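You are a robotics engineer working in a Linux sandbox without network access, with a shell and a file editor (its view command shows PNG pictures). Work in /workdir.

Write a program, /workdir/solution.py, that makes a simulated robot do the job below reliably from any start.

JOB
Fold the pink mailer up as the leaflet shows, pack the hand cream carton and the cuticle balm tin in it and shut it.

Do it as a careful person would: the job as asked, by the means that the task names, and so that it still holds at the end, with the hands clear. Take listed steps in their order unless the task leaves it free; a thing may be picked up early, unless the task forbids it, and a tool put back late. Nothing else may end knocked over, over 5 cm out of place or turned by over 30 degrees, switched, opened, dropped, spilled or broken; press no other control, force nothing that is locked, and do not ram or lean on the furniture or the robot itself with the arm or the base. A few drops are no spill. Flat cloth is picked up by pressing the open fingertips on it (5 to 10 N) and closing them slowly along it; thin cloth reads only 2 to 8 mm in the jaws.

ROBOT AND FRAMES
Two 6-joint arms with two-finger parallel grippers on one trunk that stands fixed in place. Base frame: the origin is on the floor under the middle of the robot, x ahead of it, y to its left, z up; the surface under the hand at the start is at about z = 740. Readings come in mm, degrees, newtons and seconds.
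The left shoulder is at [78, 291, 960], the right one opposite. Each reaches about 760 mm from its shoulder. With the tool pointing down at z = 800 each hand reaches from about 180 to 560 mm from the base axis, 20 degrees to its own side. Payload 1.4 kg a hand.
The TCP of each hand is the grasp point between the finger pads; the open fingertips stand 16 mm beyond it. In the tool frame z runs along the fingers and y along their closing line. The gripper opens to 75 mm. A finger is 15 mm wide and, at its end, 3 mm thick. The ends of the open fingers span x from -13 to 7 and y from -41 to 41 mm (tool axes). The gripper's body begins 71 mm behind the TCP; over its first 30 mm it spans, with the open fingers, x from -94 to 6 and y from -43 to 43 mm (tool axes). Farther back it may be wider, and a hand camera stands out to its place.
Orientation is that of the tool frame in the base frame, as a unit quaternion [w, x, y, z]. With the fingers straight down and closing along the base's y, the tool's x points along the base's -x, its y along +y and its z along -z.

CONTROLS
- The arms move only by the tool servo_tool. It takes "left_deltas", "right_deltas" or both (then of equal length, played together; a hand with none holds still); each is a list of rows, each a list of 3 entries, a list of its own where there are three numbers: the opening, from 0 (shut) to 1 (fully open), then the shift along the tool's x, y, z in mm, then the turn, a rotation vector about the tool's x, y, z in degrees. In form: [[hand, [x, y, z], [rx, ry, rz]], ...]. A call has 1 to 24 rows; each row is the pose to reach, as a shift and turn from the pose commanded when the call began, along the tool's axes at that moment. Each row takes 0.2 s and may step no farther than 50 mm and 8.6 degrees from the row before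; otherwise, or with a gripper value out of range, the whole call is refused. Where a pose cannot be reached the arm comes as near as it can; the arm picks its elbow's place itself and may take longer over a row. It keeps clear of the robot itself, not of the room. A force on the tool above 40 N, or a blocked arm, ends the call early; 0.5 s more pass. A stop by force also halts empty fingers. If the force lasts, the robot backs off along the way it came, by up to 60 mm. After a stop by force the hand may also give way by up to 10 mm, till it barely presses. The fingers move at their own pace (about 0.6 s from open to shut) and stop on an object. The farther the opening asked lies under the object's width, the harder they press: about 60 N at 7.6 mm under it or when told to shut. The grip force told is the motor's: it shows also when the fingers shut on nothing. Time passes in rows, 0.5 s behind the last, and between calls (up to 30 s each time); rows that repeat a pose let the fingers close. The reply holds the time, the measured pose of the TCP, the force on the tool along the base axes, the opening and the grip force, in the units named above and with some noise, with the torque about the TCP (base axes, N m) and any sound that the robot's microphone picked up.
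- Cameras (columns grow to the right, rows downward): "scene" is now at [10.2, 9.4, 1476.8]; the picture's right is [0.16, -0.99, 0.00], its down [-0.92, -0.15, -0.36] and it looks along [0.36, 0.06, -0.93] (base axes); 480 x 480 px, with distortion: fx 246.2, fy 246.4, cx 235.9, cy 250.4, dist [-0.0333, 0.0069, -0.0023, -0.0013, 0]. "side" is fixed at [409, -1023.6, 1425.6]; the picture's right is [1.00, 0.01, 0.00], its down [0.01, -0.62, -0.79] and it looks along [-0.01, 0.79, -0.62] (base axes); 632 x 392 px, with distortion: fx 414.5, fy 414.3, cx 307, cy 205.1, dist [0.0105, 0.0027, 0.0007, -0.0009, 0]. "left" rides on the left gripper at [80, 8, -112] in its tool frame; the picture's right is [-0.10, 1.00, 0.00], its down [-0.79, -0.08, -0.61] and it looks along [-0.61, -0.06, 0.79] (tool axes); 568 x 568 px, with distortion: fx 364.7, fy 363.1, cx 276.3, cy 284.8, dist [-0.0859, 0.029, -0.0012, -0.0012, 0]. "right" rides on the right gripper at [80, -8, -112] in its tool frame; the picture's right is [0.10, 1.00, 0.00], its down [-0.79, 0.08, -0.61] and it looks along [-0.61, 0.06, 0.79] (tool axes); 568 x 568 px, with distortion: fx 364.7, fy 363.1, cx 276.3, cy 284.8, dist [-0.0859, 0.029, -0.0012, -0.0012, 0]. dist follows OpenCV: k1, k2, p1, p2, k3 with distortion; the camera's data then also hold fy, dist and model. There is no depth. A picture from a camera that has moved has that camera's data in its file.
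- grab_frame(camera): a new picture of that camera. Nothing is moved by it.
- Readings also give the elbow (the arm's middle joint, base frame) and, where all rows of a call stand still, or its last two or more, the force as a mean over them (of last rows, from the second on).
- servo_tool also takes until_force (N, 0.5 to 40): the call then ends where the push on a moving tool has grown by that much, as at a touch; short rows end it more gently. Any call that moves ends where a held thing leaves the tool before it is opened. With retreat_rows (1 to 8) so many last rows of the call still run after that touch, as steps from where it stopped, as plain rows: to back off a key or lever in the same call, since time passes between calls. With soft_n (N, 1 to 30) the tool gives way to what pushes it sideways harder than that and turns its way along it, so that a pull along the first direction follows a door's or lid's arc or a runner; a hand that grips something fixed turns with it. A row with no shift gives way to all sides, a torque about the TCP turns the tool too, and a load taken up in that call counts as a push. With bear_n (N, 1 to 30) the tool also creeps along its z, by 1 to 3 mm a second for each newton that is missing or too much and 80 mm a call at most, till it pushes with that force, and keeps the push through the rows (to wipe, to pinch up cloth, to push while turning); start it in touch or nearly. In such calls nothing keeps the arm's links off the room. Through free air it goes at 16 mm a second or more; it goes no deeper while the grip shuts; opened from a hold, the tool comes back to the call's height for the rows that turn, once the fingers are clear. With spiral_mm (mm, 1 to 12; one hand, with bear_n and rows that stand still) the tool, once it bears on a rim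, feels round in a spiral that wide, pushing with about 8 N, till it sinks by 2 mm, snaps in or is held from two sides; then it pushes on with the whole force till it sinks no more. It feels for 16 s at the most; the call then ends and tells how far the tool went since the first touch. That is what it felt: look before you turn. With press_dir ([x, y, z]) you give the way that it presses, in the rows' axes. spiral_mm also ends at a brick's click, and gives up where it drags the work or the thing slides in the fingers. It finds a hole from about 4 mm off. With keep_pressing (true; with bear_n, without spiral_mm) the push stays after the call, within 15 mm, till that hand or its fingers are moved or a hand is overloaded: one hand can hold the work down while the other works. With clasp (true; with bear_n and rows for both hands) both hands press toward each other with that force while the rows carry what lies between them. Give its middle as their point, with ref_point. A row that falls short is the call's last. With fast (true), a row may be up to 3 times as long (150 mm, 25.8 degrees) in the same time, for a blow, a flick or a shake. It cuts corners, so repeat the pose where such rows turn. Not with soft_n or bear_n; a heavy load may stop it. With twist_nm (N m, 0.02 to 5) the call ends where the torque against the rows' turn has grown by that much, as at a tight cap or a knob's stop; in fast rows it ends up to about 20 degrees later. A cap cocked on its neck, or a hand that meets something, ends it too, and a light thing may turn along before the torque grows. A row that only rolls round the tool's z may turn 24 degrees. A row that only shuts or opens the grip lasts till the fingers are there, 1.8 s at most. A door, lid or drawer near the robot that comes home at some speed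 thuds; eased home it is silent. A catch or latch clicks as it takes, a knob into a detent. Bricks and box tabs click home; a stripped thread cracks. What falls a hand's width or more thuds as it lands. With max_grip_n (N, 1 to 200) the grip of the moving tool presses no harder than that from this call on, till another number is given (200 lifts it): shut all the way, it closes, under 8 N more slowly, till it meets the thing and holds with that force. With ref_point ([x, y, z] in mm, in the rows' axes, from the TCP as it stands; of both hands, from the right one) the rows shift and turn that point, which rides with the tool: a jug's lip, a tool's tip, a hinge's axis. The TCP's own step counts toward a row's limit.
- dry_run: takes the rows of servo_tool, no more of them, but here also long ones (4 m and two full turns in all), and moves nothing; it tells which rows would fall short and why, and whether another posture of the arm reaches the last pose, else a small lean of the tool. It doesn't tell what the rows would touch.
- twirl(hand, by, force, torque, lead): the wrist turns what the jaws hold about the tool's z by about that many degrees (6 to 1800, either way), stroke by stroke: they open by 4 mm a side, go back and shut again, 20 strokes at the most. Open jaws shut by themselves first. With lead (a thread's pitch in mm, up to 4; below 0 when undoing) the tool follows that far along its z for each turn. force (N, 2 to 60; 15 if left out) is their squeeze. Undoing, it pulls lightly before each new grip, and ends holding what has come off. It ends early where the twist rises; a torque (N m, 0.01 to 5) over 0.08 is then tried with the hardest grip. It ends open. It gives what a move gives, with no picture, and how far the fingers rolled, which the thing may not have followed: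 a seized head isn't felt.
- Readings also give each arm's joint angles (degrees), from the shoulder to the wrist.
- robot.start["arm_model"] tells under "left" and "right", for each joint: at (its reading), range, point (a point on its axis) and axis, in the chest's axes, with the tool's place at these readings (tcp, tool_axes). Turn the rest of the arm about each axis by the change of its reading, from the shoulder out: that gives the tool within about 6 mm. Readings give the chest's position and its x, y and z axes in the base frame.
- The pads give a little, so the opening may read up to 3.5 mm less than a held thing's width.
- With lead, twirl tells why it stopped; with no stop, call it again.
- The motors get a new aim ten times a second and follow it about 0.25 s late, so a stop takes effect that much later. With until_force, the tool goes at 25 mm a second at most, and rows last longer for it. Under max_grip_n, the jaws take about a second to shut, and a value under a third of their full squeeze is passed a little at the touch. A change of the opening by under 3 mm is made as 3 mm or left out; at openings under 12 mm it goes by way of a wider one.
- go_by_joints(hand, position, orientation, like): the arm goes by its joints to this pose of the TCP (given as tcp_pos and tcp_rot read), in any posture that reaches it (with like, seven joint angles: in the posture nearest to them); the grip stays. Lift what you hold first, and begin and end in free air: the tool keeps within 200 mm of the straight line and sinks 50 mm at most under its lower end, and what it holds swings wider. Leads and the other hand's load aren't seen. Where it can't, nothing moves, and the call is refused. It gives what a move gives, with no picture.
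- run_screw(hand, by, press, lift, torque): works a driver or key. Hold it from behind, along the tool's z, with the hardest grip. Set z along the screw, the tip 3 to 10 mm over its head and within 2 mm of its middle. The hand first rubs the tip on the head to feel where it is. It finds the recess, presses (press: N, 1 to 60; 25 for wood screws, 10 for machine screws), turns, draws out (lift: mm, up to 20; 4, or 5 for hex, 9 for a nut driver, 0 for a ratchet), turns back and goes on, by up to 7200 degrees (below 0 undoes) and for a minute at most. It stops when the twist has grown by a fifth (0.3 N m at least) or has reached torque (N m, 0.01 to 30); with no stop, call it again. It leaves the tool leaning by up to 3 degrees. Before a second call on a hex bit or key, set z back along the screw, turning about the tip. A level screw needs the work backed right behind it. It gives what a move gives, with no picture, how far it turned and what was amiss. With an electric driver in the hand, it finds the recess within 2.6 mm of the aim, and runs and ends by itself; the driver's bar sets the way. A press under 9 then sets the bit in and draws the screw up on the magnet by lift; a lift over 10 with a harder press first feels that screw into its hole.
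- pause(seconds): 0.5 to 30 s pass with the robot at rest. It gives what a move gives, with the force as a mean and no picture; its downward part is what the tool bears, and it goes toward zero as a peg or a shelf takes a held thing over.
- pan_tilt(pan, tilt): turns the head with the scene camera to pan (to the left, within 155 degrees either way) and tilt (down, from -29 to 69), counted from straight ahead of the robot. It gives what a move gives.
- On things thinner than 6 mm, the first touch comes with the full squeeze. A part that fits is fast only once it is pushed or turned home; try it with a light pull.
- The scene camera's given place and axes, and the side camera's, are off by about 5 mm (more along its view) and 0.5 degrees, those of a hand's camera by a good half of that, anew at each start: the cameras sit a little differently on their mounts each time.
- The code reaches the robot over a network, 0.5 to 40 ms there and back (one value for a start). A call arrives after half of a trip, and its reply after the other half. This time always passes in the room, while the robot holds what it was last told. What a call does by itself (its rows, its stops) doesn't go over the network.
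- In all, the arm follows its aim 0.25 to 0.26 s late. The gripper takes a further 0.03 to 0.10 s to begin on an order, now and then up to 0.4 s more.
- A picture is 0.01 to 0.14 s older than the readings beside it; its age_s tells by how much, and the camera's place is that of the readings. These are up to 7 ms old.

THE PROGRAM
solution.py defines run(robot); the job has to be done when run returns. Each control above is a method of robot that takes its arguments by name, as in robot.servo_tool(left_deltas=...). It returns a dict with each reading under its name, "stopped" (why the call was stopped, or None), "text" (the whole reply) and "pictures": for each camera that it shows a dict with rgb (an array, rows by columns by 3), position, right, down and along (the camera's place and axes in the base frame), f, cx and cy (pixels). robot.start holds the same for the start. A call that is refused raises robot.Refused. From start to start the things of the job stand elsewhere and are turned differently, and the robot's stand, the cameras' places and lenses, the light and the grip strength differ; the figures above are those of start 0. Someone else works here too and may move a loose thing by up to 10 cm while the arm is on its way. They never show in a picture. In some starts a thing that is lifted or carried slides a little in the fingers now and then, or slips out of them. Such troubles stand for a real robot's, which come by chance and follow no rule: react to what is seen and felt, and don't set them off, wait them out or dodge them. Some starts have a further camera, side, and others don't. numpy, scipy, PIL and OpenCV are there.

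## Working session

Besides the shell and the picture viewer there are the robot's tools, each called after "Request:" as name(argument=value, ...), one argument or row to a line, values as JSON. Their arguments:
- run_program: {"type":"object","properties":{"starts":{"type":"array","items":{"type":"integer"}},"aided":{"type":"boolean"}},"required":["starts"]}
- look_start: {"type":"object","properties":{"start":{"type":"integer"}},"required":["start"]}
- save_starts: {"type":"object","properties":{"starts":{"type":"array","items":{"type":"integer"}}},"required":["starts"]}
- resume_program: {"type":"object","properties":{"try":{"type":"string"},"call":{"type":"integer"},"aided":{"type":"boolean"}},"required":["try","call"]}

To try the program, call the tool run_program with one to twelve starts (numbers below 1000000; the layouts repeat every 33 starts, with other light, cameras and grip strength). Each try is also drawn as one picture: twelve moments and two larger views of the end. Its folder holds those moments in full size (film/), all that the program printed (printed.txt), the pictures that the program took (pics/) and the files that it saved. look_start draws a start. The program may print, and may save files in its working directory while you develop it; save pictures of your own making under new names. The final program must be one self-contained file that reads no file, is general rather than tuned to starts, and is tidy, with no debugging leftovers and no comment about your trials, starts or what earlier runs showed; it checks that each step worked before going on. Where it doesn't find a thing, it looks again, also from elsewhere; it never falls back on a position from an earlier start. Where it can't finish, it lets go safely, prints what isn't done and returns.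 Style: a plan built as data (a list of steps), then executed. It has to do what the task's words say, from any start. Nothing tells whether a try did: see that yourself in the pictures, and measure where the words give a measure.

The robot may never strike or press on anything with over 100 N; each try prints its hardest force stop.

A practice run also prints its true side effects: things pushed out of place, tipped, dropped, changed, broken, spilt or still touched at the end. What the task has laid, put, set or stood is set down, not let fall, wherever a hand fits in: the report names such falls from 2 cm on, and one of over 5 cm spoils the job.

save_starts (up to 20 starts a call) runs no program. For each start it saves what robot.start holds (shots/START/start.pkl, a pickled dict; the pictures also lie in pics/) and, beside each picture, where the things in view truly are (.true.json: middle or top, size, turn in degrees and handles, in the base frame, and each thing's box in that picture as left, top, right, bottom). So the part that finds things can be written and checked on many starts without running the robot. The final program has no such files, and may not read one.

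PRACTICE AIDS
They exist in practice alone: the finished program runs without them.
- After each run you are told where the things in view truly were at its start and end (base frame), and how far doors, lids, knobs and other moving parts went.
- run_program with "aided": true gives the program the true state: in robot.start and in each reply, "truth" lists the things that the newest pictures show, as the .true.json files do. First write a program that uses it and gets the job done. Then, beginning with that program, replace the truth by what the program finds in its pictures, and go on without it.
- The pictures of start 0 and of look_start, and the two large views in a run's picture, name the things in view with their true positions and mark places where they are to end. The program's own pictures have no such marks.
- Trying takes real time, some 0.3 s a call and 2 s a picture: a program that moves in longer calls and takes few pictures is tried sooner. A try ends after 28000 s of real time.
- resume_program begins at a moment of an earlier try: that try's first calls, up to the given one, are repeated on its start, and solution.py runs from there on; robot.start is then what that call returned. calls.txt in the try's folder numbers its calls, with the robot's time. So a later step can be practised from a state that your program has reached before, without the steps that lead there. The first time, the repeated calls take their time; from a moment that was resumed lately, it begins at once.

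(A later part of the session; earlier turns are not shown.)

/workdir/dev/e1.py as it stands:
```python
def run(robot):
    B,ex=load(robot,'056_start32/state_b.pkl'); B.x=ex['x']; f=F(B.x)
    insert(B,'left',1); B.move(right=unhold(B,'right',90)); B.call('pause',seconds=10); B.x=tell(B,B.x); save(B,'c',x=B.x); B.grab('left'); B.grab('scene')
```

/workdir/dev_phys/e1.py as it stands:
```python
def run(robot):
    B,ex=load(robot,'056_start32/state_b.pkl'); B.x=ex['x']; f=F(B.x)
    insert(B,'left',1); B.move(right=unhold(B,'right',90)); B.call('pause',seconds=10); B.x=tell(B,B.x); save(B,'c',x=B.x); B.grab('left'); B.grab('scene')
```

```bash
cd /workdir; ls; ls src; wc -l src/*; cat mk.sh e1.py lg.sh ed.py
```

```text
dev
dev_phys
e1.py
ed.py
fake.py
fk.py
go.sh
lg.sh
lib.py
mk.sh
mont.py
ov.py
ov0.png
ov1.png
ov2.png
pics
runs
shots
solution.py
src
start0
t1.py
t2.py
v.png
v2.png
a_geometry.py
b_arms.py
c_motion.py
d_mailer.py
e_vision.py
f_things.py
g_eyes.py
h_blank.py
i_tray.py
j_pack.py
k_lid.py
y_plan.py
z_dev.py
  110 src/a_geometry.py
  155 src/b_arms.py
  164 src/c_motion.py
  104 src/d_mailer.py
  230 src/e_vision.py
   62 src/f_things.py
  160 src/g_eyes.py
  205 src/h_blank.py
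  170 src/i_tray.py
  166 src/j_pack.py
  126 src/k_lid.py
   89 src/y_plan.py
  121 src/z_dev.py
 1862 total
#!/bin/bash
# mk.sh [experiment.py]  -> solution.py (no argument: the final program)
cd /workdir; if [ -z "$1" ]; then cat src/[a-y]_*.py > solution.py; else cat src/[a-z]_*.py "$@" > solution.py; fi; python3 -c "import ast;ast.parse(open('solution.py').read())"
D.stop='lift the left side'
#!/bin/bash
# lg.sh RUN [from-pattern] : compact logs
for d in runs/$1_start*; do echo "== $d"; python3 - $d/log.txt "${2:-STEP}" <<'P'
import sys,re
on=False; out=''
for l in open(sys.argv[1]):
    l=l.rstrip(); on=on or re.search(sys.argv[2],l)
    if not on: continue
    if 'refine' in l:
        m=re.search(r'err \[(.*)\]',l)
        if m and max(abs(float(x)) for x in m.group(1).split())<3.5: continue
    if '  !! ' in l: l=re.sub(r'\(the readings are.*|; the commanded pose.*|approached as far as the arm can: ','',l)
    if 'PRINT' in l: l=l[:130]
    if 'STEP' in l: out+='\n'+re.sub(r'\b(the|STEP|and) | t=\d+','',l)+':'
    elif 'look' in l: out+=re.sub(r'\s+',' ',re.sub(r'^\d+\s+look \S+s',' ',l)).replace('[ ','[')
    else: out+=('\n' if '>' in l else ' ')+re.sub(r'\s+',' ',l)[:220].replace('[ ','[')
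print(out)
P
done
def sub(f,a,b,n=1):
    import glob; f=glob.glob('/workdir/src/'+f+'_*')[0] if len(f)==1 else f
    s=open(f).read(); assert a in s,(f,a); open(f,'w').write(s.replace(a,b) if n==0 else s.replace(a,b,n))
def cut(f,start,end,new):
    import glob; f=glob.glob('/workdir/src/'+f+'_*')[0] if len(f)==1 else f
    s=open(f).read(); i=s.index(start); j=s.index(end,i) if end else len(s); open(f,'w').write(s[:i]+new+s[j:])
```

```bash
cd /workdir; cat src/a_*.py src/b_*.py src/c_*.py
```

```text
"""Fold the pink mailer, pack the hand cream carton and the cuticle balm tin in it, and shut it.

Lengths are in mm, angles in degrees and forces in N. The mailer's own axes are u (to the right, seen from its
front), v (towards the lid) and z (up from the table). The mailer is tracked as rigid panels joined by creases.
PLAN, at the end of this file, lists the steps, each with a test; the first step whose test fails is done next.
"""
import re
from collections import Counter, namedtuple
from contextlib import suppress
from functools import partial
from itertools import product

import cv2
import numpy as np
from scipy.spatial.transform import Rotation

# ======================================================================================================= geometry

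TABLE = 740.0
UP = np.array([0.0, 0.0, 1.0])


class Trouble(Exception):
    """A step cannot go on as it was planned."""


def sin(angle):
    return np.sin(np.radians(angle))


def cos(angle):
    return np.cos(np.radians(angle))


def wrap(angle):
    return (angle + 180) % 360 - 180


def length(v):
    return float(np.linalg.norm(v))


def unit(v):
    return np.asarray(v, float) / length(v)


def bearing(v):
    return np.degrees(np.arctan2(v[1], v[0]))


def heading(angle):
    return np.array([cos(angle), sin(angle), 0.0])


def skew(a):
    return np.array([[0, -a[2], a[1]], [a[2], 0, -a[0]], [-a[1], a[0], 0]])


def turn(axis, angle):
    k = skew(axis)
    return np.eye(3) + sin(angle) * k + (1 - cos(angle)) * k @ k


def from_rotvec(v):
    return Rotation.from_rotvec(v).as_matrix()


def to_rotvec(matrix):
    return Rotation.from_matrix(matrix).as_rotvec()


def angle_between(a, b):
    return np.degrees(length(to_rotvec(a.T @ b)))


def nearest_rotation(matrix):
    u, _, v = np.linalg.svd(matrix)
    return u @ v


def tool_axes(z, x):
    """The tool's axes with the fingers along z and the camera as nearly towards x as can be."""
    z = unit(z)
    x = unit(x - z * np.dot(x, z))
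    return np.c_[x, np.cross(z, x), z]


class Frame:
    """Axes that stand on the table."""

    def __init__(self, origin, axes):
        self.origin, self.axes = origin, axes

    def point(self, *p):
        return self.origin + self.axes @ p

    def vector(self, *v):
        return self.axes @ v

    def local(self, p):
        return (p - self.origin) @ self.axes

    def tool(self, z, x):
        return tool_axes(self.axes @ z, self.axes @ x)


def frame_at(pose):
    return Frame(np.array([pose[0], pose[1], TABLE]), turn(UP, pose[2]))


# =========================================================================================================== arms

HANDS = ('left', 'right')
OTHER = {'left': 'right', 'right': 'left'}
SIDE = {'left': -1, 'right': 1}                     # the sign of u on a hand's side, with the lid away from the robot
JOINTS = [0, 1, 3, 4, 5, 6]                         # of the seven readings, those that move
TIP = np.array([0, 0, 16.0])                        # from the TCP to the fingertips
STIFFNESS = np.array([80, 80, 80, 10, 10, 10.0])    # N m per radian
FRICTION = np.array([.24, .8, .5, .35, .42, .42])   # how far a joint trails its command
TRAIL = FRICTION + [.12, 0, 0, 0, 0, 0]             # the same, with the play of the first joint
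BIAS = np.array([0, 0, -.1, 0, 0, 0])
LEVER = 300.0                                       # turns of a camera are counted in mm at this distance

# What calibration finds: joint offsets, sag per N m, play, base shift, base tilt, camera shift, camera turn.
CAL_MEAN = np.r_[np.zeros(6), 0, .04, .06, .27, .27, 0, .12, .05, .05, .22, .15, .05, 0, 0, 0, 0, -.5, 0, np.zeros(6)]
CAL_SIGMA = np.r_[.8, .6, .6, 1.5, 1.5, 1.5, 1e-3, .03, .05, .15, .15, 1e-3, .07, .05, .05, .15, .15, .15,
                  1.5, 1.5, 1.5, .3, .7, .05, 3.5, 2.5, 4, .3, .3, .3]

# Points round the hand, from the fingertips in the tool's axes: camera, rails and wrist.
HAND_HULL = np.array([[80 + x, y, z - 128] for x in (-20, 20) for y in (-20, 20) for z in (-20, 20)]
                     + [[x, y, z] for x in (-94, 6) for y in (-50, 50) for z in (-80, -110)]
                     + [[x, y, -210] for x in (-84, -4) for y in (-40, 40)] + [[0, 0, 0]], float)
WRIST = np.array([-44, 0, -160.0])


def clear_of_plate(tip, tool, margin=0):
    """Whether the hand keeps off the plate that the arms stand on."""
    hull = tip + HAND_HULL @ tool.T
    return not ((hull[:, 0] < 168 + margin) & (hull[:, 2] < 852 + margin)).any()


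def read_pose(readings, hand):
    w, x, y, z = readings[hand + '_tcp_rot']
    return np.array(readings[hand + '_tcp_pos']), Rotation.from_quat([x, y, z, w]).as_matrix()


def read_camera(picture):
    return np.array(picture['position']), nearest_rotation(np.c_[picture['right'], picture['down'], picture['along']])


class Arm:
    """One arm's kinematics: as its motors read them, and as they truly are."""

    def __init__(self, start, hand):
        model, chest, axes = start['arm_model'][hand], np.array(start['chest position']), np.array(start['chest axes'])
        self.at, self.range = np.array(model['at'])[JOINTS], np.array(model['range'])[JOINTS]
        self.points = np.array(model['point'])[JOINTS] @ axes + chest
        self.axes = np.array([unit(a) for a in np.array(model['axis'])[JOINTS]]) @ axes
        self.tcp, self.tool = model['tcp'] @ axes + chest, nearest_rotation((model['tool_axes'] @ axes).T)
        self.foot = self.points[0] * [1, 1, 0]
        self.cal = CAL_MEAN.copy()

    def chain(self, q):
        """The TCP, the tool's axes, and each joint's point and axis."""
        rot, shift, points, axes = np.eye(3), np.zeros(3), [], []
        for point, axis, angle in zip(self.points, self.axes, q - self.at):
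            points.append(rot @ point + shift)
            axes.append(rot @ axis)
            rot = rot @ turn(axis, angle)
            shift = points[-1] - rot @ point
        return rot @ self.tcp + shift, rot @ self.tool, np.array(points), np.array(axes)

    def pose(self, q):
        return self.chain(q)[:2]

    def clip(self, q, margin=.5):
        return np.clip(q, self.range[:, 0] + margin, self.range[:, 1] - margin)

    def inverse(self, tcp, tool, q, margin=0):
        for _ in range(40):
            p, rot, points, axes = self.chain(q)
            error = np.r_[tcp - p, 150 * to_rotvec(tool @ rot.T)]
            if length(error) < .05:
                break
            jac = np.r_[np.cross(axes, p - points).T, 150 * axes.T]
            step = np.degrees(np.linalg.solve(jac.T @ jac + 30 * np.eye(6), jac.T @ error))
            q = self.clip(q + step * min(1, 25 / np.abs(step).max()), margin)
        return q, length(error)

    def gravity(self, q):
        """The torque of the arm's own weight on each joint."""
        p, rot, points, axes = self.chain(q)
        centres = np.array([points[1:3].mean(0), points[2:4].mean(0), points[4], points[5], p + rot @ [-40, 0, -90]])
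        masses, torque = np.array([1.3, 1.0, .45, .4, .7]), np.zeros(6)
        for j in range(1, 6):
            moment = masses[j - 1:] @ (centres[j - 1:] - points[j])
            torque[j] = 9.81e-3 * (moment[0] * axes[j, 1] - moment[1] * axes[j, 0])
        return torque

    def true_chain(self, q, lag=0):
        """As chain, with offsets, sag and play; lag tells on which side of its play the first joint rests."""
        load, cal = self.gravity(q), self.cal
        play = np.r_[-lag, np.tanh(load[1:] / .1)]
        p, rot, points, axes = self.chain(q + cal[:6] + cal[6:12] * load + cal[12:18] * play)
        tilt, base = from_rotvec(np.radians(cal[21:24])), self.points[0]
        shift = base + cal[18:21] - tilt @ base
        return tilt @ p + shift, tilt @ rot, points @ tilt.T + shift, axes @ tilt.T, load, play

    def solve(self, tip, tool, q=None):
        """The readings at which the fingertips truly have this pose, with the elbow bent and the hand clear of the
        robot; None if there are none."""
        if q is None:
            q = np.array([-bearing(tip - self.foot), 45, 75, 45, 90, 0.0])
        tcp = tip - tool @ TIP
        q, error = self.inverse(tcp, tool, q)
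        for _ in range(2):
            (p, rot), (true_p, true_rot) = self.pose(q), self.true_chain(q)[:2]
            q, error = self.inverse(tcp + p - true_p, tool @ true_rot.T @ rot, q, 1.5)
        from_shoulder = np.linalg.norm(tip + HAND_HULL @ tool.T - self.chain(q)[2][1], axis=1).min()
        return q if error < 1 and q[2] > 30 and from_shoulder > 80 and clear_of_plate(tip, tool) else None

    def between(self, first, last, t):
        """A posture on the way from one to another, raised where the joints alone would let the hand dip."""
        q = first + (last - first) * t
        p, tool = self.pose(q)
        dip = (1 - t) * self.pose(first)[0][2] + t * self.pose(last)[0][2] - p[2]
        return self.inverse(p + dip * UP, tool, q, 1.5)[0] if dip > 1 else q

    def give(self, q, push):
        """How far the soft joints give way under a force and torque at the fingertips."""
        p, rot, points, axes = self.chain(q)
        return np.degrees(np.c_[np.cross(axes, p + rot @ TIP - points) / 1000, axes] @ push / STIFFNESS)

    def camera(self, q, lag, mount):
        """The true place of the hand's camera, and how it changes with the calibration."""
        p, rot, points, axes, load, play = self.true_chain(q, lag)
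        at = p + rot @ (mount[0] + self.cal[24:27])
        look = rot @ from_rotvec(np.radians(self.cal[27:30])) @ mount[1]
        degree, zero = np.pi / 180, np.zeros((3, 3))
        joints = np.r_[np.cross(axes, at - points).T, LEVER * axes.T] * degree
        tilt = np.r_[-skew(at - self.points[0]), LEVER * np.eye(3)] * degree
        return (at, look), np.c_[joints, joints * load, joints * play, np.r_[np.eye(3), zero], tilt,
                                 np.r_[rot, zero], np.r_[zero, LEVER * degree * rot]]

    def reach(self, p):
        return length((p - self.foot)[:2])

    def outward(self, p):
        return unit((p - self.foot) * [1, 1, 0])

    def radial(self, p, lean=None):
        """The tool at p with its camera towards the arm's foot and its tip leaning outwards."""
        lean = max(-10, (self.reach(p) - 375) / 5) if lean is None else lean
        return tool_axes(self.outward(p) * sin(lean) - UP * cos(lean), -self.outward(p))

    def eased(self, p, tool):
        """The tool, leaned outwards as far as the wrist needs at p."""
        for lean in range(0, 70, 3):
            leaned = turn(np.cross(self.outward(p), UP), lean) @ tool
            q = self.solve(p, leaned)
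            if q is not None and q[3] < 82:
                return leaned
        return tool


# ========================================================================================================= motion

# A waypoint of the fingertips. What is left out stays as it is. push is the force (and torque) that the hand is to
# exert there, rows the least number of rows to take, and free makes the arm go there by its joints.
Way = namedtuple('Way', 'tip tool width push rows free', defaults=(None, None, None, None, 1, False))
NO_PUSH = np.zeros(3)


class Bot:
    """Moves the fingertips along waypoints, making up for the joints' softness and friction."""

    def __init__(self, robot):
        self.robot, self.readings = robot, dict(robot.start)
        self.arm = {hand: Arm(robot.start, hand) for hand in HANDS}
        self.width = {hand: min(75, self.opening(hand)) for hand in HANDS}
        self.sent, self.sent_q, self.aim, self.aim_q, self.loaded_q, self.push, self.sense = ({} for _ in range(7))
        self.clicks, self.carrying = 0, False
        self.restart()

    def restart(self, hands=HANDS):
        """Take the measured poses as the commanded ones, as the robot does after a stop."""
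        for hand in hands:
            self.sent[hand] = read_pose(self.readings, hand)
            self.sent_q[hand] = self.aim_q[hand] = self.loaded_q[hand] = self.joints(hand)
            self.aim[hand], self.push[hand], self.sense[hand] = self.tip(hand), np.zeros(6), np.zeros(6)

    def rebase(self, hand):
        """Command the pose where the hand is, as the commanded pose is unknown once a row has fallen short."""
        with suppress(Trouble):
            self.call('go_by_joints', hand=hand, position=self.readings[hand + '_tcp_pos'],
                      orientation=self.readings[hand + '_tcp_rot'], like=self.readings[hand + '_joint angles'])
        self.restart([hand])

    def call(self, control, **arguments):
        try:
            reply = getattr(self.robot, control)(**arguments)
        except self.robot.Refused as refusal:
            raise Trouble(f'{control} was refused: {refusal}')
        self.readings.update(reply)
        self.clicks += reply['text'].count('click')
        return reply

    def wait(self, seconds):
        self.call('pause', seconds=seconds)

    def opening(self, hand):
        return self.readings[hand + '_gripper_width']

    def joints(self, hand):
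        """The joint angles, made finer than their readings by the TCP's pose."""
        rough = np.array(self.readings[hand + '_joint angles'])[JOINTS]
        return self.arm[hand].inverse(*read_pose(self.readings, hand), rough, margin=-5)[0]

    def posture(self, hand):
        q = self.joints(hand)
        return q, np.clip((self.sent_q[hand] - q)[0] / .15, -1, 1)

    def tip(self, hand):
        p, tool = self.arm[hand].true_chain(*self.posture(hand))[:2]
        return p + tool @ TIP, tool

    def via(self, hand, tip, tool, width=None):
        """A waypoint in free air, where the tool may lean as the wrist needs."""
        return Way(tip, self.arm[hand].eased(tip, tool), width, NO_PUSH, free=True)

    def move(self, paths, step=30, grip=None):
        """Follow a list of waypoints with each hand named, side by side, in rows of at most `step` mm."""
        saved = [dict(d) for d in (self.aim, self.aim_q, self.loaded_q, self.push, self.sense, self.width)]
        rows = {hand: [] for hand in paths}
        try:
            for k in range(max(map(len, paths.values()))):
                ways = {hand: self.completed(hand, path[k] if k < len(path) else Way()) for hand, path in paths.items()}
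                count = max(self.rows_needed(hand, way, step) for hand, way in ways.items())
                for hand, way in ways.items():
                    rows[hand] += self.rows_to(hand, way, count)
        except Trouble:
            self.aim, self.aim_q, self.loaded_q, self.push, self.sense, self.width = saved
            raise
        self.send(rows, **({} if grip is None else {'max_grip_n': grip}))

    def completed(self, hand, way):
        now = (*self.aim[hand], self.width[hand], self.push[hand])
        tip, tool, width, push = (old if new is None else new for old, new in zip(now, way))
        return way._replace(tip=tip, tool=tool, width=width, push=np.r_[push, np.zeros(6 - len(push))])

    def landing(self, hand, way):
        """Whether the fingertips come down close to the table, so that they have to slow down."""
        return way.tip[2] < min(TABLE + 15, self.aim[hand][0][2] - 8)

    def rows_needed(self, hand, way, step):
        tip, tool = self.aim[hand]
        motion = max(length(way.tip - tip) / step, angle_between(tool, way.tool) / min(6, step / 3))
        motion = 1 + 2 * motion if self.landing(hand, way) else motion
        return max(way.rows, int(np.ceil(motion + length((way.push - self.push[hand])[:3]) / 5 - 1e-6)))

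    def rows_to(self, hand, way, count):
        arm, rows = self.arm[hand], []
        (tip, tool), first, width, push = self.aim[hand], self.aim_q[hand], self.width[hand], self.push[hand]
        last = arm.solve(way.tip, way.tool) if way.free else first
        for t in 1 - np.linspace(1, 0, count + 1)[1:] ** (2 if self.landing(hand, way) else 1):
            aim = tip + (way.tip - tip) * t, tool @ from_rotvec(t * to_rotvec(tool.T @ way.tool))
            q = arm.between(first, last, t) if way.free and last is not None else arm.solve(*aim, self.aim_q[hand])
            if q is None or last is None:
                raise Trouble(f'the {hand} hand cannot reach {way.tip.round()}')
            self.width[hand], self.push[hand] = width + (way.width - width) * t, push + (way.push - push) * t
            loaded = q + arm.give(q, self.push[hand])
            self.sense[hand] = np.clip(self.sense[hand] + (loaded - self.loaded_q[hand]) / .25, -1, 1)
            self.aim[hand], self.aim_q[hand], self.loaded_q[hand] = aim, q, loaded
            rows.append((arm.clip(loaded + BIAS + TRAIL * self.sense[hand]), self.width[hand]))
        return rows

    def within_limits(self, rows):
        """The rows, split where they step farther than servo_tool allows."""
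        out, last = {hand: [] for hand in rows}, dict(self.sent_q)
        for row in zip(*rows.values()):
            ends = [(self.arm[hand].pose(last[hand]), self.arm[hand].pose(q)) for hand, (q, _) in zip(rows, row)]
            parts = 1 + int(max(max(length(a[0] - b[0]) / 46, angle_between(a[1], b[1]) / 8) for a, b in ends))
            for hand, (q, width) in zip(rows, row):
                out[hand] += [(last[hand] + (q - last[hand]) * k / parts, width) for k in range(1, parts + 1)]
                last[hand] = q
        return out

    def send(self, rows, **options):
        """Send rows of (joint angles, opening). A grip that only eases off a flap does not end the move."""
        while any(rows.values()):
            rows, deltas = self.within_limits(rows), {}
            for hand in rows:
                tcp, tool = self.sent[hand]
                deltas[hand + '_deltas'] = []
                for q, width in rows[hand][:24]:
                    p, rot = self.arm[hand].pose(q)
                    self.sent[hand], self.sent_q[hand] = (p, rot), q
                    deltas[hand + '_deltas'].append([float(np.clip(width / 75, 0, 1)), ((p - tcp) @ tool).tolist(),
                                                     np.degrees(to_rotvec(tool.T @ rot)).tolist()])
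            reply, done = self.call('servo_tool', **deltas, **options), 24
            if reply['stopped'] and (self.carrying or 'left the tool' not in reply['stopped']):
                self.restart()
                raise Trouble(reply['stopped'])
            for hand, short in re.findall(r'(left|right) hand out of reach.*?: rows? ([\d, -]+)', reply['text']):
                if str(len(deltas.get(hand + '_deltas', []))) in re.findall(r'\d+', short):
                    self.rebase(hand)
                    raise Trouble(f'the {hand} hand fell short of its pose')
            if reply['stopped']:
                count, row = max(map(len, rows.values())), re.search(r'in row (\d+)', reply['text'])
                rows = {hand: rows.get(hand) or [(self.sent_q[hand], self.width[hand])] * count for hand in HANDS}
                done = min(count, int(row.group(1)) if row else 24) - 1
                for hand in HANDS:
                    self.sent[hand], self.sent_q[hand] = read_pose(self.readings, hand), self.joints(hand)
            rows = {hand: hand_rows[max(0, done):] for hand, hand_rows in rows.items()}

    def settle(self, hand):
        """Nudge the joints that friction has left short of their aim."""
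        for _ in range(4):
            if length(self.tip(hand)[0] - self.aim[hand][0]) < 1.2:
                return
            q, lag = self.posture(hand)
            error, pull = self.aim_q[hand] - q, self.sent_q[hand] - q - BIAS
            error[0] += lag * self.arm[hand].cal[12]
            lead = np.where(error * pull > 0, np.maximum(np.abs(pull), .7 * FRICTION), .8 * FRICTION) * np.sign(error)
            off = np.abs(error) > [.08, .1, .12, .2, .2, .4]
            self.sense[hand] = np.where(off, np.sign(error), self.sense[hand])
            self.send({hand: [(np.where(off, q + error + lead + BIAS, self.sent_q[hand]), self.width[hand])]})
```

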